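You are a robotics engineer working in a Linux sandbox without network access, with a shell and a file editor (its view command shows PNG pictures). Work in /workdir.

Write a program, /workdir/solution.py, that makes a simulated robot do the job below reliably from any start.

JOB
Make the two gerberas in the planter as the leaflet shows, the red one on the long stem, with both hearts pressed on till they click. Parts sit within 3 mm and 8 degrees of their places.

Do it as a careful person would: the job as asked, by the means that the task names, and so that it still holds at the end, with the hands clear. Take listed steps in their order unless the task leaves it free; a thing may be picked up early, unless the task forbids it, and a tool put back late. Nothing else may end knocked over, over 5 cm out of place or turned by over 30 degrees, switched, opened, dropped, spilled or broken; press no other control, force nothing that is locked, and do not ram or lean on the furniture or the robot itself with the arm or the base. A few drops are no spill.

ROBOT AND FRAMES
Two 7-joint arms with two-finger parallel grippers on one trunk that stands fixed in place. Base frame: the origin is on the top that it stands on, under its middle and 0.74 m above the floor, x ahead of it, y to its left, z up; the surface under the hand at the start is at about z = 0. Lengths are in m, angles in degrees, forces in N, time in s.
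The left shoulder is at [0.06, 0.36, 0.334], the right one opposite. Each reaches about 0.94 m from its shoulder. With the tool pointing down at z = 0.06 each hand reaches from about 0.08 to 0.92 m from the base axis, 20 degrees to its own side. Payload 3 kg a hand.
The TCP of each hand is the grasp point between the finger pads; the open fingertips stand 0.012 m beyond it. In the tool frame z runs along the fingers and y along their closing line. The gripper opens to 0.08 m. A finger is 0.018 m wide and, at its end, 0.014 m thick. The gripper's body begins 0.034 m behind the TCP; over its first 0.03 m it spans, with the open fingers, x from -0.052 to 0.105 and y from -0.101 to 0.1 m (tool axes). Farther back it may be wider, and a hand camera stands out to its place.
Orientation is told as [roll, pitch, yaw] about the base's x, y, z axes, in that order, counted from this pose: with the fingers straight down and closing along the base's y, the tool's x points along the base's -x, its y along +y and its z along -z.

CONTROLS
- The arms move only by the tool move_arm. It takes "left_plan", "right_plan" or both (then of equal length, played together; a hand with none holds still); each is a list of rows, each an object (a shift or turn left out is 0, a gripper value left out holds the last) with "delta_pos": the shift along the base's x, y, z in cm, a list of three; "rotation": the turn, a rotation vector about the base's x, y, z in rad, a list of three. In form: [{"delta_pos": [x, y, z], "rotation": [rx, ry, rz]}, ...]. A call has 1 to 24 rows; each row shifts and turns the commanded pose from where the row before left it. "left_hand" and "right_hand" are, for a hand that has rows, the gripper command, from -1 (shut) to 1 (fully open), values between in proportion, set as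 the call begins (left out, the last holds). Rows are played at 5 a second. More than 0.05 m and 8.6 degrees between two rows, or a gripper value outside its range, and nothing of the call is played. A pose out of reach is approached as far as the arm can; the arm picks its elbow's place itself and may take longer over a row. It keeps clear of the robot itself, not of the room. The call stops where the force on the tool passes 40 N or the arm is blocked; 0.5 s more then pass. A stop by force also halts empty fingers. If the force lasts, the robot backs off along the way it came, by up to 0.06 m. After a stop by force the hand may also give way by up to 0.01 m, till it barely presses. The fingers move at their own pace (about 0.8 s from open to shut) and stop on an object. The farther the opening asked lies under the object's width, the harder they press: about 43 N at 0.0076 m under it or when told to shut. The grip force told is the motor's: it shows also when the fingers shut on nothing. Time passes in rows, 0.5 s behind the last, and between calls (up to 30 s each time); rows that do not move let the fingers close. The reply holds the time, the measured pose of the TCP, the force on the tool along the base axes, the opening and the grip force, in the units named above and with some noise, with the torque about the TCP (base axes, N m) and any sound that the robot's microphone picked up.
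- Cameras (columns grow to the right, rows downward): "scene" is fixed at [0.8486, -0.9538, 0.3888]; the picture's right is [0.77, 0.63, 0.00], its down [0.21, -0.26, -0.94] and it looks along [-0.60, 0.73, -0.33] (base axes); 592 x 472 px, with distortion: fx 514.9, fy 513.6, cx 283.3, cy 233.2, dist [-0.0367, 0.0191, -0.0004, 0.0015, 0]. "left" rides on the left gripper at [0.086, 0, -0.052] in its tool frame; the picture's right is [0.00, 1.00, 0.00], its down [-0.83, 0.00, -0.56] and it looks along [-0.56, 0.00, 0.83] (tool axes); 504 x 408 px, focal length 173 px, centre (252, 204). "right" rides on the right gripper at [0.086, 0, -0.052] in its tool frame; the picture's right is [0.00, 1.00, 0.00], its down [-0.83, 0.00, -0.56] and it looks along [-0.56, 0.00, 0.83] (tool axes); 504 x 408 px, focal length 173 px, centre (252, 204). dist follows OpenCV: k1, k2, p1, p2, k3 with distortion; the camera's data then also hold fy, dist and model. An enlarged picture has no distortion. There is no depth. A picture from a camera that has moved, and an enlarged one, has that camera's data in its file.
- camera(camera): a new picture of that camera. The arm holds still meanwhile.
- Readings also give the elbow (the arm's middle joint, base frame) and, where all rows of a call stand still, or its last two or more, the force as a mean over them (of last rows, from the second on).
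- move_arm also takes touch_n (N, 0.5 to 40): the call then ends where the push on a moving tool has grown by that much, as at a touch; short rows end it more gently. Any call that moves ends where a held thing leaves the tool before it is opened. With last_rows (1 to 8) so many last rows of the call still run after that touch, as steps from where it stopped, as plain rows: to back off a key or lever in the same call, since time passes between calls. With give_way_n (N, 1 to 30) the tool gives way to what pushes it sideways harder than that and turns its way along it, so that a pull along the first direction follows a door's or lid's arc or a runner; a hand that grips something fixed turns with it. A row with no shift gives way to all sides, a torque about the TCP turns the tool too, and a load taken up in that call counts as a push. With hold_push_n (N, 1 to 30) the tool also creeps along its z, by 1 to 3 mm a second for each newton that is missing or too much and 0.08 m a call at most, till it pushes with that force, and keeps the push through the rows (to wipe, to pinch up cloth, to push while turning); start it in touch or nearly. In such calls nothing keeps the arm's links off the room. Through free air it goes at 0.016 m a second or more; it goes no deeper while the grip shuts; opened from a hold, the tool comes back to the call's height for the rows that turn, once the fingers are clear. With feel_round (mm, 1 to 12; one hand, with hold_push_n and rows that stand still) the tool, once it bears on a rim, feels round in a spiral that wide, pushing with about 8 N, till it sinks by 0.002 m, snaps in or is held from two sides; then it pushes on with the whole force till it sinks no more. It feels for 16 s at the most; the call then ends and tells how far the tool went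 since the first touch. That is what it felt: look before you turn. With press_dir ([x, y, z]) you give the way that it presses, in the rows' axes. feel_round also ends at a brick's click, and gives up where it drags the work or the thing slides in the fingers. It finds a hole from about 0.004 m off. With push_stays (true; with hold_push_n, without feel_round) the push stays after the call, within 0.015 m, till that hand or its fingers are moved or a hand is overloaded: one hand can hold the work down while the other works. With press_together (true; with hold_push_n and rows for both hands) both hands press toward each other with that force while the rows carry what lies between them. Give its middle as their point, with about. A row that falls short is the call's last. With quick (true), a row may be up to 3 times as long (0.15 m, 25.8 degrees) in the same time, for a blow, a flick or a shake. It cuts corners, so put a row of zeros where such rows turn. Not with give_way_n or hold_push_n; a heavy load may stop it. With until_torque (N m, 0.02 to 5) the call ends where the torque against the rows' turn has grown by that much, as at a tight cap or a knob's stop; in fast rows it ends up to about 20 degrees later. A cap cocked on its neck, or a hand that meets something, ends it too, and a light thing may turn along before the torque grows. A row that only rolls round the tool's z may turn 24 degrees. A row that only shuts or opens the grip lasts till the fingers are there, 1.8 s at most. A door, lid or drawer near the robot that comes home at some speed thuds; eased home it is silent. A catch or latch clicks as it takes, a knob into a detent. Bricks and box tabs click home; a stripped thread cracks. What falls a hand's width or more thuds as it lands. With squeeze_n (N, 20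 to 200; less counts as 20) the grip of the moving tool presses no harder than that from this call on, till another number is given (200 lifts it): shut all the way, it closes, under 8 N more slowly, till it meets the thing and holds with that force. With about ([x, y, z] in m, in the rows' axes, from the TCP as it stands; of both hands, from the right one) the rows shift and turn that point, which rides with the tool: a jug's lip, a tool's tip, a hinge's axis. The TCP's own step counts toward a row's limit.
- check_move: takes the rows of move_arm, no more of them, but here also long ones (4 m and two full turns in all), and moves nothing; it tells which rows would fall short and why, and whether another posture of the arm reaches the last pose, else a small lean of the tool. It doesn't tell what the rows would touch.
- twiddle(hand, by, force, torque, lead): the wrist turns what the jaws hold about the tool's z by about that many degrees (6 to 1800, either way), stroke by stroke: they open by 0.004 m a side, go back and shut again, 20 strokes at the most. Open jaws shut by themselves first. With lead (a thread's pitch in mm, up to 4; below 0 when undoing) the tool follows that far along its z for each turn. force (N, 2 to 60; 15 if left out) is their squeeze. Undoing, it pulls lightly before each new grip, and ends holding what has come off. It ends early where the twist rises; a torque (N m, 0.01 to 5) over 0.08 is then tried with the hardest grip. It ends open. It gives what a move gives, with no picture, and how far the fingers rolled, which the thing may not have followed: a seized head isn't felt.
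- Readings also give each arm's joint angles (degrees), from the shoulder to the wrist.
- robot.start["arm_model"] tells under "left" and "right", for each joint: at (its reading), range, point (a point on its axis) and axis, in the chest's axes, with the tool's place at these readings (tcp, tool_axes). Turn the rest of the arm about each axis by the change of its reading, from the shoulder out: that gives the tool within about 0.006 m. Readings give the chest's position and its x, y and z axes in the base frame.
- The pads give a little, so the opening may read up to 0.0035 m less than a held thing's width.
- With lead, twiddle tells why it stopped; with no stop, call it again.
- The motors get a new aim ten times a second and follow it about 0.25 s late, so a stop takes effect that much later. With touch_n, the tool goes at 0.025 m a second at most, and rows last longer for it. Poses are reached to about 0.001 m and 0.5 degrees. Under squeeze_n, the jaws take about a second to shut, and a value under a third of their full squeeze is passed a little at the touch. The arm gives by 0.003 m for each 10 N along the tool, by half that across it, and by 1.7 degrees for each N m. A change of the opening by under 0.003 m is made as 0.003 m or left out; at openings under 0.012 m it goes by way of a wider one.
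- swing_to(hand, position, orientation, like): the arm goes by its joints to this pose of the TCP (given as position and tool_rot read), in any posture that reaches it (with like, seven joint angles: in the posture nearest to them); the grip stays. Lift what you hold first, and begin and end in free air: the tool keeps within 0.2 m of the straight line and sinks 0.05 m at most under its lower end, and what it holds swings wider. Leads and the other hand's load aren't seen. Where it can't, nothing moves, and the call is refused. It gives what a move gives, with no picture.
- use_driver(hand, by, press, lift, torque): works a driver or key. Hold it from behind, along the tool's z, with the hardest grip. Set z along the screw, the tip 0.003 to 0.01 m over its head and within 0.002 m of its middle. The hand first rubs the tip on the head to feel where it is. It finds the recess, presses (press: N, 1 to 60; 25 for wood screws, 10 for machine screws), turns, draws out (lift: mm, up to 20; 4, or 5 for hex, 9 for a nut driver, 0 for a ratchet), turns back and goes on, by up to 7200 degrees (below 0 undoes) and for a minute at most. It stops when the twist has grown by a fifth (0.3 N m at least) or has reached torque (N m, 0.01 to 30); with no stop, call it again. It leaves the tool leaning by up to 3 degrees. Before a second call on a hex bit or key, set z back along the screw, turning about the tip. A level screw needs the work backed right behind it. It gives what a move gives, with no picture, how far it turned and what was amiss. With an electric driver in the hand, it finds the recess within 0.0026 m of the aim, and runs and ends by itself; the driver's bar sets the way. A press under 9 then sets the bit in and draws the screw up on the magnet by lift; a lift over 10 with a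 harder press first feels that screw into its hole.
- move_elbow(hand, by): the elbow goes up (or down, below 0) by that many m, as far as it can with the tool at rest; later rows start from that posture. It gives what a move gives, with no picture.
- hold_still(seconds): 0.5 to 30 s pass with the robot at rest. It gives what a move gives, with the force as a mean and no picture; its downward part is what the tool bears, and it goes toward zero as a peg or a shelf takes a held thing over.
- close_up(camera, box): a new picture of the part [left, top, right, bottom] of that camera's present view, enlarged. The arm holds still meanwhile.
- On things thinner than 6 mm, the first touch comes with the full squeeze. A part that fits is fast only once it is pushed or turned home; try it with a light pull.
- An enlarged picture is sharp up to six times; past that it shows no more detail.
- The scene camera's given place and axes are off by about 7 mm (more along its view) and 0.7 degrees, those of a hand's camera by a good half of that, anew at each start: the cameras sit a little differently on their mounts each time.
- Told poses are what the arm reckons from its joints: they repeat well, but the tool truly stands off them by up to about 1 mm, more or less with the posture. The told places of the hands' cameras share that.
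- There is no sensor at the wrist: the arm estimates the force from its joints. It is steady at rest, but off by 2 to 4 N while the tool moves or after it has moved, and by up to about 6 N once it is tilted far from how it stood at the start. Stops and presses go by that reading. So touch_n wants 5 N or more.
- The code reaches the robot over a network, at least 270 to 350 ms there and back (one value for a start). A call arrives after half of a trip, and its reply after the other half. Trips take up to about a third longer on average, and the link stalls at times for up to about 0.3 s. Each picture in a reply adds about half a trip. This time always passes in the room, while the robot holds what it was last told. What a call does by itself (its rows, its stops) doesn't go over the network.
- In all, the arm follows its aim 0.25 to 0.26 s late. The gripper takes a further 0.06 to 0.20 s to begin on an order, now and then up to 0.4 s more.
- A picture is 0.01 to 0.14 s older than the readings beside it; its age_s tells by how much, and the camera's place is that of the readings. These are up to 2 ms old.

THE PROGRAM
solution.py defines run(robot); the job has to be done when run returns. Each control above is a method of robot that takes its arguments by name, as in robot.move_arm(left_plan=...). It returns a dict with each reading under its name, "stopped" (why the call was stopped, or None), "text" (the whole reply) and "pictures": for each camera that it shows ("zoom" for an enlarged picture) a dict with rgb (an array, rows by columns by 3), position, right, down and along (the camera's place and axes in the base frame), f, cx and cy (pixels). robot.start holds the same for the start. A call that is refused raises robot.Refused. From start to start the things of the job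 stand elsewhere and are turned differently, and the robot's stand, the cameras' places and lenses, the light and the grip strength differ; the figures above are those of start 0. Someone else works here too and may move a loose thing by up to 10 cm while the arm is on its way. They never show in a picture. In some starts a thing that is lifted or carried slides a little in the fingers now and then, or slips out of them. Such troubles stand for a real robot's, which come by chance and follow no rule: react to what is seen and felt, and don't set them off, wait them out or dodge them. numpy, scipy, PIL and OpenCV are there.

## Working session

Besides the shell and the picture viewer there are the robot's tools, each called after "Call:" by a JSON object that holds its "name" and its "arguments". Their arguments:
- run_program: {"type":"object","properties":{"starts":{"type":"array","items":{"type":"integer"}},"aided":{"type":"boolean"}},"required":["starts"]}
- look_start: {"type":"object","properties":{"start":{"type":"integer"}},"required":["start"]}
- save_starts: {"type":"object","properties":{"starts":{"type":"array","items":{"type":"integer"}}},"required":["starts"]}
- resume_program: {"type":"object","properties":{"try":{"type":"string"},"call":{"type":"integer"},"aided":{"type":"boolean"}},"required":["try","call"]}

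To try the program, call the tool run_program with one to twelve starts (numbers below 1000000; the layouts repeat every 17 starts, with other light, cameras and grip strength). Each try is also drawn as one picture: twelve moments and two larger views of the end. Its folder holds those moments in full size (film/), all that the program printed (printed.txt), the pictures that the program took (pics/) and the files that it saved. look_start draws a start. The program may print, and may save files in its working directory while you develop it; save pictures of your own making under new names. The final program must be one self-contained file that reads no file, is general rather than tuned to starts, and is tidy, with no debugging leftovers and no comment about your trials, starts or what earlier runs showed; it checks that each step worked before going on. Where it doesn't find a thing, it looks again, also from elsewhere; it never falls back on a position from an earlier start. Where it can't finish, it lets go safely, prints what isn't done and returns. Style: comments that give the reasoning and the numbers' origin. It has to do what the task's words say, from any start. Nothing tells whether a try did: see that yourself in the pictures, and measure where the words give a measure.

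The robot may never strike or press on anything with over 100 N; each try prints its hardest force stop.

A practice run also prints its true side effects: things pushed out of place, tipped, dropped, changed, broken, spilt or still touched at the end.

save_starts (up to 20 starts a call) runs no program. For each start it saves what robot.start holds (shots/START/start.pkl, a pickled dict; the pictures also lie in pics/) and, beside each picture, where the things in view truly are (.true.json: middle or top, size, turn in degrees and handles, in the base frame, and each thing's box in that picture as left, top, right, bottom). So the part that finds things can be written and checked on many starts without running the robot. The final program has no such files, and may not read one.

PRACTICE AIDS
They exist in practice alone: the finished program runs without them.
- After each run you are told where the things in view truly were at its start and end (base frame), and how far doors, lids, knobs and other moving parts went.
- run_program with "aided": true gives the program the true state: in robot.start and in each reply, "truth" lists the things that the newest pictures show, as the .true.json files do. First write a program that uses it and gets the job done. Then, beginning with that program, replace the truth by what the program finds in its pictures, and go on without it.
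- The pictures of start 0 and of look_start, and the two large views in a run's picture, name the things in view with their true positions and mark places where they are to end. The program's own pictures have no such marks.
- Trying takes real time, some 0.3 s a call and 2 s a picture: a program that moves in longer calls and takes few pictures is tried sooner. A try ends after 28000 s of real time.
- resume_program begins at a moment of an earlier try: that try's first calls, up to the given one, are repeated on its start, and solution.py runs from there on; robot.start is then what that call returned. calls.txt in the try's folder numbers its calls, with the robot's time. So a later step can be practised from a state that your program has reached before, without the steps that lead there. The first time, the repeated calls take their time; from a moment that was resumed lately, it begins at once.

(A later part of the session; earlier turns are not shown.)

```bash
                    # An upright tool grips best, and a hand that is at work already saves a change of arms.
                    cost = 0.008 * abs(pitch) + 0.15 * abs(shift) + 0.0005 * (hand in self.resting)
                    taking = ease(room, hand, pick_route(part, pitch, shift))
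                    fetch.append(Grasp(taking - cost, hand, pitch, shift, False))
                    if flower is not None and pitch in PLACING_PITCHES and not shift:
                        fitting = ease(room, hand, place_route(as_gripped(part.kind, pitch), *self.destination(part.kind, flower, room)))
                        direct.append(Grasp(min(taking, fitting) - cost, hand, pitch, shift, True))
                        placing.append(fitting - cost)
                if max(grasp.worth for grasp in direct or fetch) > 0.018 - 0.008 * abs(pitch):
                    break
            if part.kind in STEMS or max(grasp.worth for grasp in fetch) > 0.012:
                break
        best, fetch = (max(grasps, key=lambda grasp: grasp.worth) for grasps in (direct or fetch, fetch))
        return best if part.kind in STEMS or best.worth > min(fetch.worth, max(placing, default=1)) - 0.005 else fetch

    def pick(self, part, grasp):
        hand, kind, route = grasp.hand, part.kind, pick_route(part, grasp.pitch, grasp.shift)
        if not hand.calibrated:
            self.calibrate(hand)
        hand.grip(route.scene["opening"])
        axes = self.approach(hand, route)
        part.point = self.measure(hand, route, axes, outline_of(kind), part.point, kind.name)
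        first, _, near, grip = route.places(axes)
        try:
            hand.go(near, axes, wary=True)
            hand.go(grip, wary=True)
            hand.settle(grip)
            expected = Part(kind, (part.point - hand.tcp) @ hand.axes, UP @ hand.axes)
            # Seen this flat, an outline's small errors count for more; they drop out of the part's later shifts.
            seen = hand.seen(expected, whole=False)
            if np.linalg.norm(seen.point - expected.point) > 0.003:
                raise Lost(f"the {kind.name} has moved")
            hand.bias = 0 if kind in STEMS else expected.point - seen.point
            hand.grip(0)
            if not hand.holds(kind):
                raise Lost(f"the fingers missed the {kind.name}")
            expected.point[1] = 0
            held = hand.seen(expected, whole=False)
        except Trouble:
            hand.grip(route.scene["opening"])
            hand.go(hand.tcp + first - grip)
            raise
        hand.held = Part(kind, held.point + hand.bias, held.axis)
        self.room.parts.remove(part)
        hand.go(first)
        hand.check_held()
        if kind in STEMS:
            hand.held = hand.seen(hand.held)

    def lower(self, hand, mouth, depth):
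        """Thread the held part and bring it to bear. Returns how far it stays above its seat."""
        foot = hand.held.foot()
        # The chamfers catch it from 1.9 mm off; where it lands on the rim, a step to each side is tried.
        for along, beside in ((0, 0), (0.002, 0), (-0.002, 0), (0, 0.002), (0, -0.002)):
            hand.settle(mouth + 0.003 * UP + along * camera_side(hand.axes) + beside * hand.axes[:, 1], foot)
            # Heights are known to about 2 mm, and the arm gives by 2 mm under a few newtons.
            bears = hand.push(-(0.007 + depth) * UP, 7) or hand.push(-0.003 * UP, 7)
            hand.check_held()
            short = hand.carried().foot()[2] - mouth[2] + depth
            if short < depth - 0.004:
                break
            hand.rise(0.005)
        if not bears:
            raise Lost("there is nothing under the hand")
        return short

    def press_home(self, hand, spot, axis_place):
        """Press down in steps of some 7 N until the click is heard, keeping a spot of the tool over the stem's place."""
        hand.sounds, start = "", hand.force[2]
        while not hand.sounds and hand.force[2] - start < 26 and hand.strain[2] > -0.02:
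            if hand.push(level(axis_place - hand.tcp - hand.axes @ spot) - 0.004 * UP, 15) and not hand.strain.any():
                break
        hand.rise(0.0005)
        return any(word in hand.sounds for word in ("snap", "click"))

    def place(self, hand, flower):
        kind, fitted = hand.held.kind, self.flowers[flower]
        mouth, depth, skip = self.destination(kind, flower, self.room)
        route = place_route(hand.held, mouth, depth, skip)
        axes = self.approach(hand, route)
        hand.check_held()
        if kind in STEMS:
            mouth = self.sockets[flower] = self.measure(hand, route, axes, SOCKET_OUTLINE, mouth, "socket")
        else:
            mouth = fitted[0].point = self.measure(hand, route, axes, pin_outline(len(fitted) - 1), mouth, "stem's tip")
        hand.go(mouth + 0.015 * UP - axes @ hand.held.foot(), axes)
        hand.check_held()
        seen = hand.seen(hand.held)
        seen.point += hand.bias
        note("SLIDE", ((seen.point - hand.held.point) * 1000).round(2), np.degrees(seen.axis - hand.held.axis).round(1))
        hand.held = seen
        short = self.lower(hand, mouth, depth)
        note("SHORT", kind.name, round(1000 * short, 1))
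        if short > (0.004 if kind is HEART else 0.0025):
            hand.rise(depth - short + 0.02)
            raise Trouble(f"the {kind.name} stopped {1000 * short:.0f} mm short of its seat")
        clicked = kind is not HEART or self.press_home(hand, hand.held.foot(), mouth)
        # The stem has 1 degree of play in its socket and stays as it is left, so it is set upright again.
        hand.go(hand.tcp + level(mouth - hand.carried().foot()))
        part = hand.carried()
        hand.grip(route.scene["opening"])
        hand.held = None
        fitted.append(part)
        self.room.parts.append(part)
        hand.rise(0.09)
        if not clicked:
            print("the heart did not click")

    def free_spot(self, hand, flower):
        """A bare place on the table that this hand reaches, and from which its part can go straight to its flower."""
        room, kind = self.in_bloom(), hand.held.kind
        room.parts += self.loose(SHORT_STEM) + self.loose(LONG_STEM)
        grid = GRID[::17, ::17].reshape(-1, 3)
        grid = grid[[cv2.pointPolygonTest(self.table, (x, y), True) > 0.02 for x, y, _ in grid]]
        free = np.minimum.reduce([room.distance(grid + 0.01 * UP)] + [to_plinth(grid, h.arm.shoulder) for h in self.hands])
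        target = self.destination(kind, flower, room)
        placer = max(self.hands, key=lambda h: ease(room, h, place_route(as_gripped(kind, 0), *target)) + 0.002 * (h is hand))
        # Room of more than 8 cm is no better; then the nearer place wins.
        worth = np.minimum(free - kind.radius, 0.08) - 0.05 * (apart(grid, hand.tcp) + apart(grid, target[0]))
        best, spot = SCANT, None
        for i in np.argsort(-worth):
            if best < 0.02 and free[i] > kind.radius + 0.015:
                gap = ease(room, placer, pick_route(Part(kind, grid[i] + kind.height * UP), 0))
                if gap > best:
                    gap = min(gap, ease(self.room, hand, place_route(hand.held, grid[i], 0, [])))
                if gap > best:
                    best, spot = gap, grid[i]
        if spot is None:
            raise Trouble(f"no place to lay the {kind.name} down")
        return spot

    def lay_down(self, hand, flower):
        route = place_route(hand.held, self.free_spot(hand, flower), 0, [])
        axes = self.approach(hand, route)
        hand.check_held()
        hand.go(route.places(axes)[-2], axes, wary=True)
        hand.push(-0.013 * UP, 6)
        hand.check_held()
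        hand.go(hand.tcp)
        part = hand.carried()
        hand.grip(route.scene["opening"])
        hand.held = None
        self.room.parts.append(Part(part.kind, level(part.point) + part.kind.height * UP))
        hand.go(hand.tcp - 0.09 * axes[:, 2])

    def clear_the_way(self):
        """Move one of the parts that the standing flowers would make hard to get at. Tells whether there was one."""
        for part in self.loose():
            if part.kind not in STEMS:
                later = self.choose(self.in_bloom(), part).worth
                if later < 0.008:
                    grasp = self.choose(self.room, part)
                    if grasp.worth > max(later + 0.004, -0.01):
                        self.pick(part, grasp)
                        self.lay_down(grasp.hand, int(part.kind.colour == "red"))
                        return True
        return False

    def advance(self, kind, flower):
        """One try at the next part of a flower: it ends fitted, or laid where it is easier to take."""
        hand = next((hand for hand in self.hands if hand.held), None)
        if hand is None:
            if not self.flowers[0] and self.clear_the_way():
                return
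            if not self.loose(kind):
                raise Lost(f"the {kind.name} was not found")
            grasp, part = max(((self.choose(self.room, part, flower), part) for part in self.loose(kind)),
                              key=lambda option: option[0].worth + 0.1 * option[0].direct)
            self.pick(part, grasp)
            hand = grasp.hand
            if not grasp.direct:
                return self.lay_down(hand, flower)
        route = place_route(hand.held, *self.destination(kind, flower, self.room))
        if hand.held.kind is kind and route.pitch > -0.1 and ease(self.room, hand, route) > 0:
            self.place(hand, flower)
        else:
            self.lay_down(hand, flower)

    def fit(self, kind, flower):
        before, lost = len(self.flowers[flower]), False
        for _ in range(12):
            try:
                if lost:
                    self.take_stock()
                lost = False
                self.advance(kind, flower)
            except Trouble as trouble:
                print(trouble)
                lost = lost or isinstance(trouble, Lost)
            if len(self.flowers[flower]) > before:
                for hand in self.hands:
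                    hand.shunned = []
                return
        raise Trouble(f"the {kind.name} could not be fitted")

    def work(self):
        self.survey()
        for step in STEPS:
            for flower, kind in enumerate(step):
                self.fit(kind, flower)
        for hand in self.hands:
            self.rest(hand, hand.other.q[None])
EOF
python3 - <<'EOF'
s=open('/workdir/src/d_hand.py').read()
s=s.replace('''    def load(self):''','''    @property
    def force(self):
        return np.array(self.readings[self.name + "_wrist_force"])

    def load(self):''')
s=s.replace('''    def carried(self):
        """The held part in the base frame."""
        return Part(self.held.kind, self.tcp + self.axes @ self.held.point, self.axes @ self.held.axis)
''','''    def carried(self, part=None):
        """The held part, or another that is given in the tool's axes, in the base frame."""
        part = part or self.held
        return Part(part.kind, self.tcp + self.axes @ part.point, self.axes @ part.axis)
''')
a=s.index('    def seen_through'); b=s.index('    def look(self')
s=s[:a]+'''    def check_held(self):
        if self.held and not self.holds(self.held.kind):
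            kind, self.held = self.held.kind, None
            raise Lost(f"the {kind.name} has slipped out of the fingers")

    def seated(self, eye, axes):
        """The camera's true place and axes, from those that it has as drawn."""
        return eye + axes @ self.mount[:3], axes @ Rotation.from_rotvec(self.mount[3:]).as_matrix()

    def seen_through(self, picture):
        """A picture that this camera has just taken."""
        axes = np.column_stack([picture["right"], picture["down"], picture["along"]])
        return View(picture, *self.seated(self.tcp + axes @ (CAMERA @ CAMERA_AXES), axes))

'''+s[b:]
s+='''
    def seen(self, expected, whole=True):
        """A part between the fingers as the camera shows it, both in the tool's axes.
        It is taken to be as high as expected, but for a whole stem, which shows its own height and lean."""
        part = self.carried(expected)
        outline = outline_of(part.kind)
        views = [self.look_at([part.point, part.point - 0.06 * part.axis], 0.015) if part.kind in STEMS
                 else self.look_at(part.point, part.kind.width + 0.003)]
        ray, match = outline.sight(views[0], part.point, part.axis, 0.006)
        eye, axis = views[0].eye, part.axis
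        point = eye + ray * ((part.point - eye) @ axis / (ray @ axis))
        if whole and part.kind in STEMS:
            views.append(self.look_at(part.foot(), 0.03))
            point, axis, match = stem_outline(part.kind).polish(views, point, axis, 0.0003 * np.eye(3), 0.003 * across(axis))
        if match < 0.3:
            raise Lost(f"the {part.kind.name} is not between the fingers as it should be")
        return Part(part.kind, (point - self.tcp) @ self.axes, axis @ self.axes)
'''
open('/workdir/src/d_hand.py','w').write(s)
s=open('/workdir/src/c_fit.py').read()
s=s.replace('''    rough: how far the true edges stray from these."""

    def __init__(self, arcs, sides=(), rough=0.00015):
        self.arcs, self.sides, self.rough = list(arcs), list(sides), rough''','''    rough: how far the true edges stray from these; leaning: whether the thing may stand askew."""

    def __init__(self, arcs, sides=(), rough=0.00015, leaning=False):
        self.arcs, self.sides, self.rough, self.leaning = list(arcs), list(sides), rough, leaning''')
s=s.replace("def sight(self, view, point, axis, reach, leaning=False):","def sight(self, view, point, axis, reach):").replace("if leaning else ())","if self.leaning else ())")
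s=s.replace("0.4 + 15 * bare)])","0.4 + 15 * bare)], leaning=True)")
open('/workdir/src/c_fit.py','w').write(s)
s=open('/workdir/src/b_plan.py').read()
s=s.replace('''        self.parts = []
''','''        self.parts = []
        self.floor = 0.0        # the height to keep above
''').replace("b[..., 2] + low * (k == 7)","b[..., 2] - room.floor + low * (k == 7)")
open('/workdir/src/b_plan.py','w').write(s)
EOF
cat > dev_run.py <<'EOF'

import sys
def note(*a): print(*a,file=LOG[0].file,flush=True)
LOG=[]
_print=print
def print(*a,**k):
    _print(*a,**k)
    if 'file' not in k: _print('>>>',*a,file=LOG[0].file,flush=True)
_sight=Outline.sight
def sight(self,view,point,axis,reach):
    ray,m=_sight(self,view,point,axis,reach); d=point-view.eye; off=ray*(d@axis/(ray@axis))-d
    LOG[0].cases.append(dict(pic=LOG[0].pics,eye=view.eye,axes=view.axes,f=view.f,middle=view.middle,point=point,axis=axis,reach=reach,who=sys._getframe(1).f_code.co_name,match=m,outline=(self.arcs,self.sides,self.rough,self.leaning)))
    note('   sight %.2f'%m,(off*1000).round(1)); return ray,m
Outline.sight=sight
_read=Bench.read
def read(self,views):
    r=_read(self,views); note('READ',r,[(p.kind.name[:9],*p.point[:2].round(3).tolist()) for p in self.loose()],self.room.planter,self.room.block,self.room.leaflet); return r
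Bench.read=read
_pick=Job.pick
def pick(self,part,g): note('PICK',part.kind.name,part.point.round(3),g.hand.name,'worth %.3f'%g.worth,g[2:]); return _pick(self,part,g)
Job.pick=pick
_seen=Hand.seen
def seen(self,e,whole=True):
    try: p=_seen(self,e,whole); note('   seen',(p.point*1000).round(1),np.degrees(p.axis[:2]).round(1)); return p
    finally:
        for t in self.robot.truth or []:
            if NAMES.get(t['name']) is e.kind and np.linalg.norm(t['centre']-self.tcp)<.09: note('   true middle in tool',((t['centre']-self.tcp)@self.axes*1000).round(1),'tilt',t['tilt'])
Hand.seen=seen
def run(robot):
    LOG.append(Logged(robot)); LOG[0].cases=[]; job=Job(LOG[0])
    try: job.work()
    except Trouble as t: print('GAVE UP',t)
    finally: pickle.dump(LOG[0].cases,open('cases.pkl','wb'))
    for h in job.hands: note(h.name,'mount',(h.mount[:3]*1000).round(1),np.degrees(h.mount[3:]).round(2))
EOF
cat > s4.py <<'EOF'
from data import *
for n in map(int,sys.argv[1:]):
    V,T=load(n); true=Job(Mock(n%17)); room_from_truth(true,T); job=Job(Mock(n%17)); t0=time.time()
    job.room.leaflet=find_leaflet([(V[h+'0'],V[h+'1']) for h in('left','right')]+[(V[h+'1'],V[h+'3']) for h in('left','right')])
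    ok=job.read([V['left3'],V['right3']])
    print(n,ok,'half %.3f'%job.room.leaflet[2],' '.join('%.0f'%(1000*min(apart(a.point,o.point) for o in true.loose(a.kind))) for a in job.loose()),'%.0fs'%(time.time()-t0),flush=True)
EOF
(python3 s4.py 34 35 36 37 38 39 40 41 42 > o1.txt 2>&1 &  python3 s4.py 43 44 45 46 47 48 49 50 > o2.txt 2>&1; wait); cat o1.txt o2.txt
```

```text
34 True half 0.218 3 2 3 9 3 1 1 4 3 3 7s
35 True half 0.221 3 3 3 1 3 1 1 2 0 2 7s
36 True half 0.215 1 1 3 0 0 1 4 0 1 2 7s
37 True half 0.216 3 0 3 1 1 2 1 2 1 4 7s
38 True half 0.214 7 7 7 9 7 10 12 7 8 8 7s
39 True half 0.213 5 4 6 5 6 5 4 5 6 6 7s
40 True half 0.215 7 5 4 4 4 5 4 4 5 13 6s
41 True half 0.233 7 7 4 8 8 6 8 8 16 8 6s
42 True half 0.220 3 3 2 5 4 3 3 5 2 4 6s
43 True half 0.212 1 1 1 3 2 1 1 2 1 2 7s
44 True half 0.216 8 6 7 9 8 6 6 8 8 11 6s
45 True half 0.244 10 9 9 11 8 9 9 10 9 10 6s
46 True half 0.210 3 4 4 4 3 4 4 3 2 3 7s
47 True half 0.212 8 7 13 8 6 6 6 9 8 7 6s
48 True half 0.213 1 1 3 3 3 1 2 3 4 2 6s
49 True half 0.220 4 4 4 4 4 4 4 4 4 4 6s
50 True half 0.208 8 7 7 9 9 7 9 10 9 6 6s
```

```bash
cd /workdir && ls && wc -l src/*.py && cat src/a_kin.py src/b_plan.py
```

```text
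build.py
data.py
dev_aided.py
dev_head.py
dev_log.py
dev_probe.py
dev_run.py
dev_t5.py
dev_truth.py
dump.py
f1.py
f2.py
f3.py
f4.py
g0.png
g1.png
g2.png
lay.py
m1.png
m10.pkl
m2.png
mm.py
mock.py
mont.py
o1.txt
o2.txt
p1.py
p2.py
p3.py
p4.py
p5.py
p6.py
p7.py
pics
pole.py
rect.py
runs
s1.py
s2.py
s3.py
s4.py
shots
solution.py
src
start0
sv.py
t1.py
t2.py
t3.py
t4.py
t5.py
top.py
truth.py
v1.py
  210 src/a_kin.py
  234 src/b_plan.py
  158 src/c_fit.py
  201 src/d_hand.py
  195 src/e_find.py
  553 src/f_job.py
 1551 total
from collections import namedtuple

import cv2
import numpy as np
from scipy.ndimage import map_coordinates
from scipy.optimize import least_squares, minimize
from scipy.sparse.csgraph import dijkstra
from scipy.spatial.transform import Rotation

UP = np.array([0.0, 0.0, 1.0])
TOOL_DOWN = np.diag([-1.0, 1.0, -1.0])      # the tool's axes at roll = pitch = yaw = 0


# ---------------------------------------------------------------- geometry

def unit(v):
    v = np.asarray(v, float)
    return v / np.maximum(np.linalg.norm(v, axis=-1, keepdims=True), 1e-12)


def dot(a, b):
    return np.sum(a * b, axis=-1)


def turn(axis, angle):
    """Rotation matrices about the coordinate axis 0, 1 or 2; the angle may be an array."""
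    angle = np.asarray(angle, float)
    i, j = (axis + 1) % 3, (axis + 2) % 3
    m = np.zeros(angle.shape + (3, 3))
    m[..., axis, axis] = 1
    m[..., i, i] = m[..., j, j] = np.cos(angle)
    m[..., j, i] = np.sin(angle)
    m[..., i, j] = -np.sin(angle)
    return m


def tool_axes(yaw, pitch=0.0):
    """The tool turned by yaw and leaning about its closing line; a pitch above 0 lifts the camera."""
    return turn(2, yaw) @ turn(1, pitch) @ TOOL_DOWN


def heading(angle):
    return np.array([np.cos(angle), np.sin(angle), 0.0])


def level(v):
    return v * np.array([1.0, 1.0, 0.0])


def apart(a, b):
    """Distance along the table."""
    return np.linalg.norm(level(a - b), axis=-1)


def across(axis):
    """Two unit vectors square to an axis."""
    first = unit(np.cross(axis, np.eye(3)[np.argmin(abs(axis))]))
    return np.array([first, np.cross(axis, first)])


# ---------------------------------------------------------------- the arms

class Arm:
    """Kinematics and outline of one arm. Joint angles are in radians and unmirrored."""

    def __init__(self, name, start):
        model = start["arm_model"][name]
        point, axis = np.array(model["point"]), np.array(model["axis"])
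        self.name = name
        self.shoulder = np.array(start["chest position"]) + point[0]
        # One arm counts its roll joints the other way round.
        mirror = np.sign(axis[0][2])
        self.sign = np.array([mirror, 1, mirror, 1, mirror, 1, mirror])
        limits = np.radians(model["range"]) * self.sign[:, None]
        self.low, self.high = limits.min(1), limits.max(1)
        self.upper = np.linalg.norm(point[2] - point[1])
        self.crank = np.linalg.norm(point[3] - point[2])
        self.fore = abs((point[4] - point[3]) @ axis[4])
        self.length = abs((np.array(model["tcp"]) - point[5]) @ axis[6])
        self.offset = np.linalg.norm(np.cross(point[6] - point[5], axis[6]))

    def frames(self, q):
        """Origin and axes of the seven links; the last is the tool's, with the TCP as origin."""
        q = np.asarray(q, float)
        steps = [(0, 0, 0), (0, 0, 0), (0, 0, self.upper), (self.crank, 0, 0),
                 (-self.crank, 0, self.fore), (0, 0, 0), (-self.offset, 0, self.length)]
        p, r, out = self.shoulder + np.zeros(q.shape[:-1] + (3,)), np.eye(3), []
        for k, step in enumerate(steps):
            p = p + r @ np.array(step, float)
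            r = r @ turn(1 if k % 2 else 2, q[..., k])
            out.append((p, r))
        return out

    def facing(self, tcp, z):
        """The way square to the tool's z that, seen from above, leads to the shoulder."""
        back = level(self.shoulder - tcp)
        return unit(back - UP * (dot(back, z) / np.minimum(z[..., 2], -0.1))[..., None])

    def swivel(self, q):
        (_, wrist), (tcp, axes) = self.frames(q)[5:]
        back = self.facing(tcp, axes[:, 2])
        return np.arctan2(wrist[:, 0] @ np.cross(axes[:, 2], back), wrist[:, 0] @ back)

    def solve(self, tcp, axes, swivel):
        """Joints for tool poses (arrays broadcast), and their room to the nearest limit (below 0: none).

        The swivel turns the wrist about the tool's z, away from where it faces the shoulder;
        that fixes the arm's one spare freedom, and 0 is the elbow straight up."""
        swivel = np.asarray(swivel, float)[..., None]
        x, z = axes[..., 0], axes[..., 2]
        back = self.facing(tcp, z)
        x6 = back * np.cos(swivel) + np.cross(z, back) * np.sin(swivel)
        y6 = np.cross(z, x6)
        z = z + 0 * x6
        reach = tcp - self.length * z + self.offset * x6 - self.shoulder
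        d = np.linalg.norm(reach, axis=-1)
        a, b = np.hypot(self.upper, self.crank), np.hypot(self.fore, self.crank)
        bend_a, bend_b = np.arctan2(self.crank, self.upper), np.arctan2(self.crank, self.fore)
        cos_elbow = (d * d - a * a - b * b) / (2 * a * b)
        q4 = np.arccos(np.clip(cos_elbow, -1, 1)) + bend_a + bend_b
        # The forearm lies on a cone round the line from shoulder to wrist, square to the wrist's axis.
        cone = np.arccos(np.clip((d * d + b * b - a * a) / (2 * d * b), -1, 1)) + bend_b
        u = unit(reach)
        ux, uz = dot(u, x6), dot(u, z)
        cos_wrist = np.cos(cone) / np.hypot(ux, uz)
        q6 = np.arctan2(-ux, uz) - np.arccos(np.clip(cos_wrist, -1, 1))
        z5 = z * np.cos(q6)[..., None] - x6 * np.sin(q6)[..., None]
        y4 = unit(np.cross(u, z5))
        x4 = np.cross(y4, z5)
        q5 = np.arctan2(-dot(y6, x4), dot(y6, y4))
        z3 = z5 * np.cos(q4)[..., None] - x4 * np.sin(q4)[..., None]
        q7 = np.arctan2(dot(x, y6), dot(x, x6))
        q7 = (q7 - self.low[6] + 0.2) % (2 * np.pi) + self.low[6] - 0.2
        # Of the two shoulder postures take the one that faces the wrist.
        side = np.where(dot(z3[..., :2], reach[..., :2]) < 0, -1.0, 1.0)
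        q1 = np.arctan2(side * z3[..., 1], side * z3[..., 0])
        q2 = side * np.arccos(np.clip(z3[..., 2], -1, 1))
        y2 = np.stack([-np.sin(q1), np.cos(q1), 0 * q1], -1)
        q3 = np.arctan2(-dot(y4, np.cross(y2, z3)), dot(y4, y2))
        q = np.stack(np.broadcast_arrays(q1, q2, q3, q4, q5, q6, q7), -1)
        room = np.minimum(q - self.low, self.high - q).min(-1)
        return q, np.where((abs(cos_elbow) < 1) & (abs(cos_wrist) < 1), room, -1.0)

    def balls(self, q, opening=0.05, load=()):
        """Middles and radii of balls that cover the arm, and the link that each belongs to.
        The fingers and the load, given as (x, y, z, radius) in the tool's axes, count as link 7."""
        fingers = [(7, x, side * (opening / 2 + out), z, radius) for side in (-1, 1)
                   for x, out, z, radius in FINGER_BALLS]
        table = np.array(ARM_BALLS + fingers + [(7, *ball) for ball in load])
        link = table[:, 0].astype(int)
        middles = [origin[..., None, :] + table[np.minimum(link, 6) == k, 1:4] @ np.swapaxes(axes, -1, -2)
                   for k, (origin, axes) in enumerate(self.frames(q))]
        return np.concatenate(middles, -2), table[:, 4], link


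# (link, x, y, z, radius) in the links' axes, as the castings and the hand measure in the scene camera.
ARM_BALLS = (
    [(0, 0, y, z, 0.062) for y, z in ((0, -0.16), (-0.01, -0.1), (-0.04, -0.04), (-0.07, 0))]
    + [(1, 0, y, z, 0.06) for y, z in ((0.07, 0), (0.04, 0.05), (0, 0.11), (0, 0.17))]
    + [(2, x, y, z, 0.058) for x, y, z in ((0, 0, -0.09), (0.035, 0.03, -0.04), (0.082, 0.055, 0))]
    + [(3, x, y, z, 0.058) for x, y, z in ((0, -0.055, 0), (-0.04, -0.03, 0.04), (-0.082, 0, 0.09))]
    + [(4, 0, y, z, r) for y, z, r in ((0, -0.23, 0.058), (0.035, -0.18, 0.05), (0.065, -0.13, 0.04),
                                       (0.08, -0.07, 0.042), (0.08, 0, 0.05), (0.035, 0, 0.05))]
    + [(5, x, 0, z, r) for x, z, r in ((0, 0, 0.055), (-0.088, -0.03, 0.052), (-0.088, 0.02, 0.052),
                                       (-0.088, 0.07, 0.048))]
    + [(6, 0, y, -0.054, 0.022) for y in (-0.079, -0.053, -0.026, 0, 0.026, 0.053, 0.079)]
    + [(6, 0, y, -0.08, 0.028) for y in (-0.073, -0.037, 0, 0.037, 0.073)]
    + [(6, x, y, -0.043, 0.01) for x in (-0.009, 0.009) for y in (-0.092, 0.092)]
    + [(6, -0.036, 0, -0.06, 0.021), (6, -0.036, 0, -0.076, 0.021), (6, 0.092, 0, -0.062, 0.023),
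       (6, 0.065, 0, -0.095, 0.016), (6, 0, 0, -0.12, 0.046), (6, 0, -0.06, -0.122, 0.026),
       (6, 0, 0.06, -0.122, 0.026)])
# (x, distance outward from the pad, z, radius): a finger is 18 mm wide and thickens towards its root.
FINGER_BALLS = ((0, 0.007, 0.003, 0.01), (0, 0.009, -0.01, 0.012), (0, 0.014, -0.025, 0.015))


def to_box(points, middle, axes, half):
    """Distance from points to a box (below 0 inside)."""
    over = abs((points - middle) @ axes) - half
    return np.linalg.norm(np.maximum(over, 0), axis=-1) + np.minimum(over.max(-1), 0)


def to_rod(points, a, b, radius):
    """Distance from points to a rod with round ends."""
    a, b = np.asarray(a, float), np.asarray(b, float)
    t = np.clip((points - a) @ (b - a) / max((b - a) @ (b - a), 1e-12), 0, 1)
    return np.linalg.norm(points - a - t[..., None] * (b - a), axis=-1) - radius


def to_drum(points, foot, radius, height):
    """Distance from points to an upright cylinder."""
    side = np.linalg.norm(points[..., :2] - foot[:2], axis=-1) - radius
    end = abs(points[..., 2] - foot[2] - height / 2) - height / 2
    return np.hypot(np.maximum(side, 0), np.maximum(end, 0)) + np.minimum(np.maximum(side, end), 0)


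def to_mast(points):
    """Distance to the robot's camera mast on the base axis: foot, plate and leaning pole (measured in pictures)."""
    return np.minimum.reduce([
        to_drum(points, np.zeros(3), 0.05, 0.065), to_drum(points, np.zeros(3), 0.034, 0.09),
        to_box(points, np.array([-0.018, 0, 0.101]), np.eye(3), np.array([0.096, 0.025, 0.012])),
        to_rod(points, (0, 0, 0.11), (-0.19, 0, 0.95), 0.021)])


def to_plinth(points, shoulder):
    """Distance to the fixed casting under a shoulder, which reaches 0.155 m back."""
    foot = level(shoulder)
    return np.minimum.reduce([
        to_drum(points, foot, 0.062, 0.15), to_drum(points, foot, 0.078, 0.06),
        to_box(points, foot + [-0.085, 0, 0.045], np.eye(3), np.array([0.07, 0.075, 0.045])),
        to_box(points, foot + [-0.085, 0, 0.008], np.eye(3), np.array([0.07, 0.097, 0.008]))])


# ---------------------------------------------------------------- the things

# Sizes as the kit measures in enlarged pictures; width is what the fingers close on.
Kind = namedtuple("Kind", "name colour radius height width")
SHORT_STEM = Kind("short stem", "green", 0.0085, 0.131, 0.006)
LONG_STEM = Kind("long stem", "green", 0.0085, 0.166, 0.006)
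SEPAL = Kind("sepal ring", "green", 0.0265, 0.011, 0.019)
LARGE_YELLOW = Kind("large yellow ring", "yellow", 0.0455, 0.011, 0.019)
LARGE_RED = Kind("large red ring", "red", 0.0455, 0.011, 0.019)
SMALL_YELLOW = Kind("small yellow ring", "yellow", 0.0325, 0.011, 0.019)
SMALL_RED = Kind("small red ring", "red", 0.0325, 0.011, 0.019)
HEART = Kind("heart", "brown", 0.0142, 0.014, 0.028)
STEMS = (SHORT_STEM, LONG_STEM)
# The leaflet's steps, each for the yellow and then the red flower: the hand then meets less in its way.
STEPS = (STEMS, (SEPAL, SEPAL), (LARGE_YELLOW, LARGE_RED), (SMALL_YELLOW, SMALL_RED), (HEART, HEART))

PLANTER = np.array([0.214, 0.074, 0.052])
BLOCK = np.array([0.17, 0.06, 0.03])
SOCKET_DEPTH = 0.032
PIN = 0.041             # a stem's thin end above its collar, which takes the rings and the heart
LEAFLET_WIDTH, LEAFLET_HEIGHT, LEAFLET_DEPTH = 0.42, 0.265, 0.19
LEAFLET_LEAN = np.radians(30)
STORE_FRONT, STORE_HEIGHT = 0.09, 0.11      # the strip along the wall, behind the leaflet's line, where tape and pens are kept


class Part:
    """A part of the kit: the middle of its top, and the way that its top faces."""

    def __init__(self, kind, point, axis=UP):
        self.kind, self.point, self.axis = kind, np.array(point, float), np.array(axis, float)

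    def foot(self):
        return self.point - self.axis * self.kind.height

    def distance(self, points):
        if self.kind in STEMS:
            return to_rod(points, self.foot(), self.point, 0.007)
        return to_drum(points, self.point - UP * self.kind.height, self.kind.radius, self.kind.height)

    def balls(self):
        if self.kind in STEMS:
            return [(*p, 0.009) for p in np.linspace(self.foot() + 0.008 * self.axis, self.point, 9)]
        rim = np.array([heading(a)[:2] for a in np.arange(10) * np.pi / 5]) @ across(self.axis)
        return [(*p, 0.009) for p in self.foot() + 0.005 * self.axis + rim * (self.kind.radius - 0.008)]


def as_gripped(kind, pitch):
    """Where a standing part is to lie in the tool's axes, for a tool at this pitch."""
    axis = np.array([np.sin(pitch), 0, -np.cos(pitch)])
    if kind in STEMS:
        return Part(kind, 0.018 * axis, axis)       # the pads then lie wholly on the pin
    # The fingers' lowest corner stays just over the table or the 4 mm of petals. A leaning finger
    # is shifted, so that its 18 mm wide end crosses the part's axis nearer to that corner.
    lowest = 0.0025 if kind is HEART else 0.0048
    inset = 0.009 - 0.0045 * min(abs(pitch) / 0.45, 1)
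    crossing = np.array([np.sign(pitch) * (inset - 0.009), 0, 0.012])
    return Part(kind, crossing + axis * (kind.height - lowest - inset * abs(np.sin(pitch))), axis)


class Room:
    """What stands on the table, as far as it is known."""

    def __init__(self):
        self.leaflet = None     # middle of its lower edge, the way to the wall, half its width
        self.planter = None     # middle of its top, yaw
        self.block = None
        self.parts = []
        self.floor = 0.0        # the height to keep above

    def to_leaflet(self, points):
        """Distance to the leaflet, its prop and the strip along the wall."""
        middle, back, half = self.leaflet
        p = points - middle
        face = p[..., 2] * np.sin(LEAFLET_LEAN) - p @ back * np.cos(LEAFLET_LEAN)
        sheet = np.maximum.reduce([face, p[..., 2] - LEAFLET_HEIGHT, abs(p @ np.cross(UP, back)) - half]) - 0.004
        return np.minimum(sheet, np.maximum(STORE_FRONT - p @ back, p[..., 2] - STORE_HEIGHT))

    def to_wall(self, points):
        """Distance to the wall behind the leaflet, which may stand 7 degrees askew to it."""
        middle, back, _ = self.leaflet
        p = points - middle
        return LEAFLET_DEPTH - p @ back - 0.12 * abs(p @ np.cross(UP, back))

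    def distance(self, points, skip=()):
        found = [to_mast(points), self.to_leaflet(points)]
        for box, size in ((self.planter, PLANTER), (self.block, BLOCK)):
            if box is not None and not any(box is other for other in skip):
                found.append(to_box(points, level(box[0]) + UP * size[2] / 2, turn(2, box[1]), size / 2))
        found += [part.distance(points) for part in self.parts if not any(part is other for other in skip)]
        return np.minimum.reduce(found)


# ---------------------------------------------------------------- planning

AMPLE = 0.03            # a gap that covers swing_to's landing up to 5 degrees off the posture asked
SCANT = 0.002           # the least gap at a place that has been measured from close by
Posture = namedtuple("Posture", "worth gap q axes")


def between_balls(points, radii, others, other_radii):
    """For each ball, the gap to the nearest of some other balls (leading dimensions broadcast)."""
    square = dot(points, points)[..., None] + dot(others, others)[..., None, :]
    square = square - 2 * points @ np.swapaxes(others, -1, -2)
    return (np.sqrt(np.maximum(square, 0)) - other_radii).min(-1) - radii


def gaps(room, hand, q, load=(), skip=(), opening=None, other_q=None, low=False):
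    """The least gap between an arm in postures q and everything else.

    Without other_q, only that of the other arm counts which can't be turned away.
    With low, the fingers and their load may come down to the table."""
    arm, other = hand.arm, hand.other.arm
    balls, radii, link = arm.balls(q, hand.opening if opening is None else opening, load)
    b, r, k = balls[..., link >= 2, :], radii[link >= 2], link[link >= 2]
    # The wall can't be nearer than the shoulders' own room for turning.
    slack = max(0.2 - min(room.to_wall(arm.shoulder), room.to_wall(other.shoulder)), 0)
    gap = np.minimum.reduce([
        room.distance(b, skip), room.to_wall(b) + slack, b[..., 2] - room.floor + low * (k == 7),
        to_plinth(b, arm.shoulder), to_plinth(b, other.shoulder)]) - r
    if other_q is None:
        gap = np.minimum(gap, to_rod(b, other.shoulder - 0.2 * UP, other.shoulder, 0.072) - r)
    else:
        gap = np.minimum(gap, between_balls(b, r, *other.balls(other_q, 0.08)[:2]))
    own = between_balls(b[..., k >= 5, :], r[k >= 5], balls[..., link <= 1, :], radii[link <= 1])
    # In a row the arm picks its elbow's place itself, so the links round the elbow need 1 cm more.
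    return np.minimum((gap - 0.01 * (k <= 3)).min(-1), own.min(-1))


def postures(room, hand, pitch, route, wish=None, **scene):
    """Postures for following a route at a pitch, the best first.

    route and wish give, for the tool's axes, TCP places that must be and that had better be clear."""
    yaw, swivel = (g.ravel() for g in np.meshgrid(np.radians(np.arange(0, 360, 5)),
                                                  np.radians([0, -15, 15, -30, 30, -50, 50])))
    axes = tool_axes(yaw, pitch)
    places = np.array(route(axes))
    q, free = hand.arm.solve(places, axes, swivel)
    # Joints are kept 3 degrees off their stops, and none may have to jump along the route.
    ok = (free.min(0) > 0.05) & (abs(q - q[0]).max((0, 2)) < 1.3)
    if not ok.any():
        return []
    q, axes, swivel, free = q[:, ok], axes[ok], swivel[ok], free[:, ok].min(0)
    gap = gaps(room, hand, q, low=True, **scene).min(0)
    worth = (np.minimum(gap, AMPLE) + 0.1 * np.minimum(gap, 0.06) + 0.02 * np.minimum(free, 0.25)
             - 0.008 * abs(swivel) - 0.0005 * abs(q[0, :, 6] - hand.q[6]))
    if wish is not None:
        extra, free = hand.arm.solve(wish(axes), axes, swivel)
        worth += 0.4 * np.clip(gaps(room, hand, extra, low=True, **scene), 0, 0.02) * (free > 0.05)
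    return [Posture(worth[i], gap[i], q[:, i], axes[i]) for i in np.argsort(-worth) if gap[i] > SCANT]


def high_stations(arm, rolls):
    """Postures with the tool pointing down from above the flowers, all round the shoulder."""
    stations = []
    for angle in np.radians(np.arange(-150, 151, 25)):
        ring = level(arm.shoulder) + np.array([r * heading(angle) + z * UP for r in (0.36, 0.52) for z in (0.3, 0.45)])
        solved, free = arm.solve(ring, tool_axes(angle), np.zeros(1))
        stations += [np.append(q[:6], q7) for q in solved[free > 0.05] for q7 in rolls]
    return np.array(stations)


def joint_path(room, hand, goal, **scene):
    """Postures that lead to the goal by straight moves of the joints, or None.

    The direct move is tried first; else the shortest way over stations high above the table,
    of which only the legs that the search asks for are checked."""
    arm, start = hand.arm, hand.q
    scene = dict(scene, other_q=hand.other.q)
    stations = [start, goal]
    for q in (start, goal):
        tcp, axes = arm.frames(q)[6]
        ups = tcp + np.array([UP, -axes[:, 2]]) * np.array([0.06, 0.13, 0.24])[:, None, None]
        solved, free = arm.solve(ups.reshape(-1, 1, 3), axes, np.array([-0.5, 0, 0.5]))
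        stations += list(solved[free > 0.05])
    stations = np.vstack([stations, high_stations(arm, (start[6], goal[6]))])
    own_gap = gaps(room, hand, stations, **scene)
    for margin in (AMPLE, 0.018, 0.008):
        keep = np.flatnonzero((own_gap > margin) | (np.arange(len(stations)) < 2))
        nodes, need = stations[keep], np.minimum(own_gap[keep] - 0.003, margin)
        cost = np.linalg.norm((nodes[:, None] - nodes) * [1, 1, 0.7, 0.7, 0.4, 0.4, 0.2], axis=-1) + 0.3
        checked = set()
        for _ in range(300):
            length, before = dijkstra(cost, indices=1, return_predecessors=True)
            if not np.isfinite(length[0]):
                break
            way = [0]
            while way[-1] != 1:
                way.append(before[way[-1]])
            for i, j in zip(way, way[1:]):
                if (i, j) not in checked:
                    line = np.linspace(nodes[i], nodes[j], int(abs(nodes[i] - nodes[j]).max() / 0.04) + 2)
                    # A tight end excuses a tight gap only near itself.
                    travel = np.linspace(0, cost[i, j] - 0.3, len(line))
                    least = np.minimum(np.minimum(need[i] + 0.04 * travel, need[j] + 0.04 * travel[::-1]), margin)
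                    if (gaps(room, hand, line, **scene) < least).any():
                        cost[i, j] = cost[j, i] = 0         # 0 means no leg
                        break
                    checked.add((i, j))
            else:
                return nodes[way[1:]]
    return None


def arms_apart(hand, q, theirs):
    """For each ball of an arm in postures q, its gap to the other arm in any of its postures."""
    others, other_radii, link = hand.other.arm.balls(theirs)
    others, other_radii = others[:, link >= 2].reshape(-1, 3), np.tile(other_radii[link >= 2], len(theirs))
    return between_balls(*hand.arm.balls(q, 0.08)[:2], others, other_radii)


def in_its_sweep(hand, q):
    """Whether an arm in postures q is within 4 cm of where the other shoulder (0.13 m wide of its axis) turns."""
    balls, radii, _ = hand.arm.balls(q, 0.08)
    shoulder = hand.other.arm.shoulder
    return (to_rod(balls, shoulder - 0.05 * UP, shoulder + 0.1 * UP, 0.13) - radii).min(-1) < 0.04


def held_high(q1, q7=0.0):
    """The arm raised over its shoulder, with the tool pointing down from 0.76 m: above all the work."""
    return np.array([q1, -0.15, 0, 1.0, 0, np.pi - 0.85, q7])


def rest_postures(room, hand, keep_clear):
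    """Postures in which an idle arm waits, best first, with their gaps to the other arm's postures.
    What matters most is that the wide shoulder turns its narrow side to the work."""
    q = np.array([held_high(q1) for q1 in np.radians(np.arange(-130, 131, 10))])
    free = gaps(room, hand, q, other_q=hand.other.q, opening=0.08)
    each = arms_apart(hand, q, keep_clear)
    # The shoulder (the first 8 balls) can't get far away; the rest of the arm should.
    worth = (np.minimum(each.min(1), 0.05) + 0.2 * np.minimum(each[:, 8:].min(1), 0.15) + 0.3 * np.minimum(free, 0.05)
             - 0.004 * abs(q[:, 0] - hand.q[0]))
    return [(q[i], each[i].min()) for i in np.argsort(-worth) if free[i] > 0.01]
```

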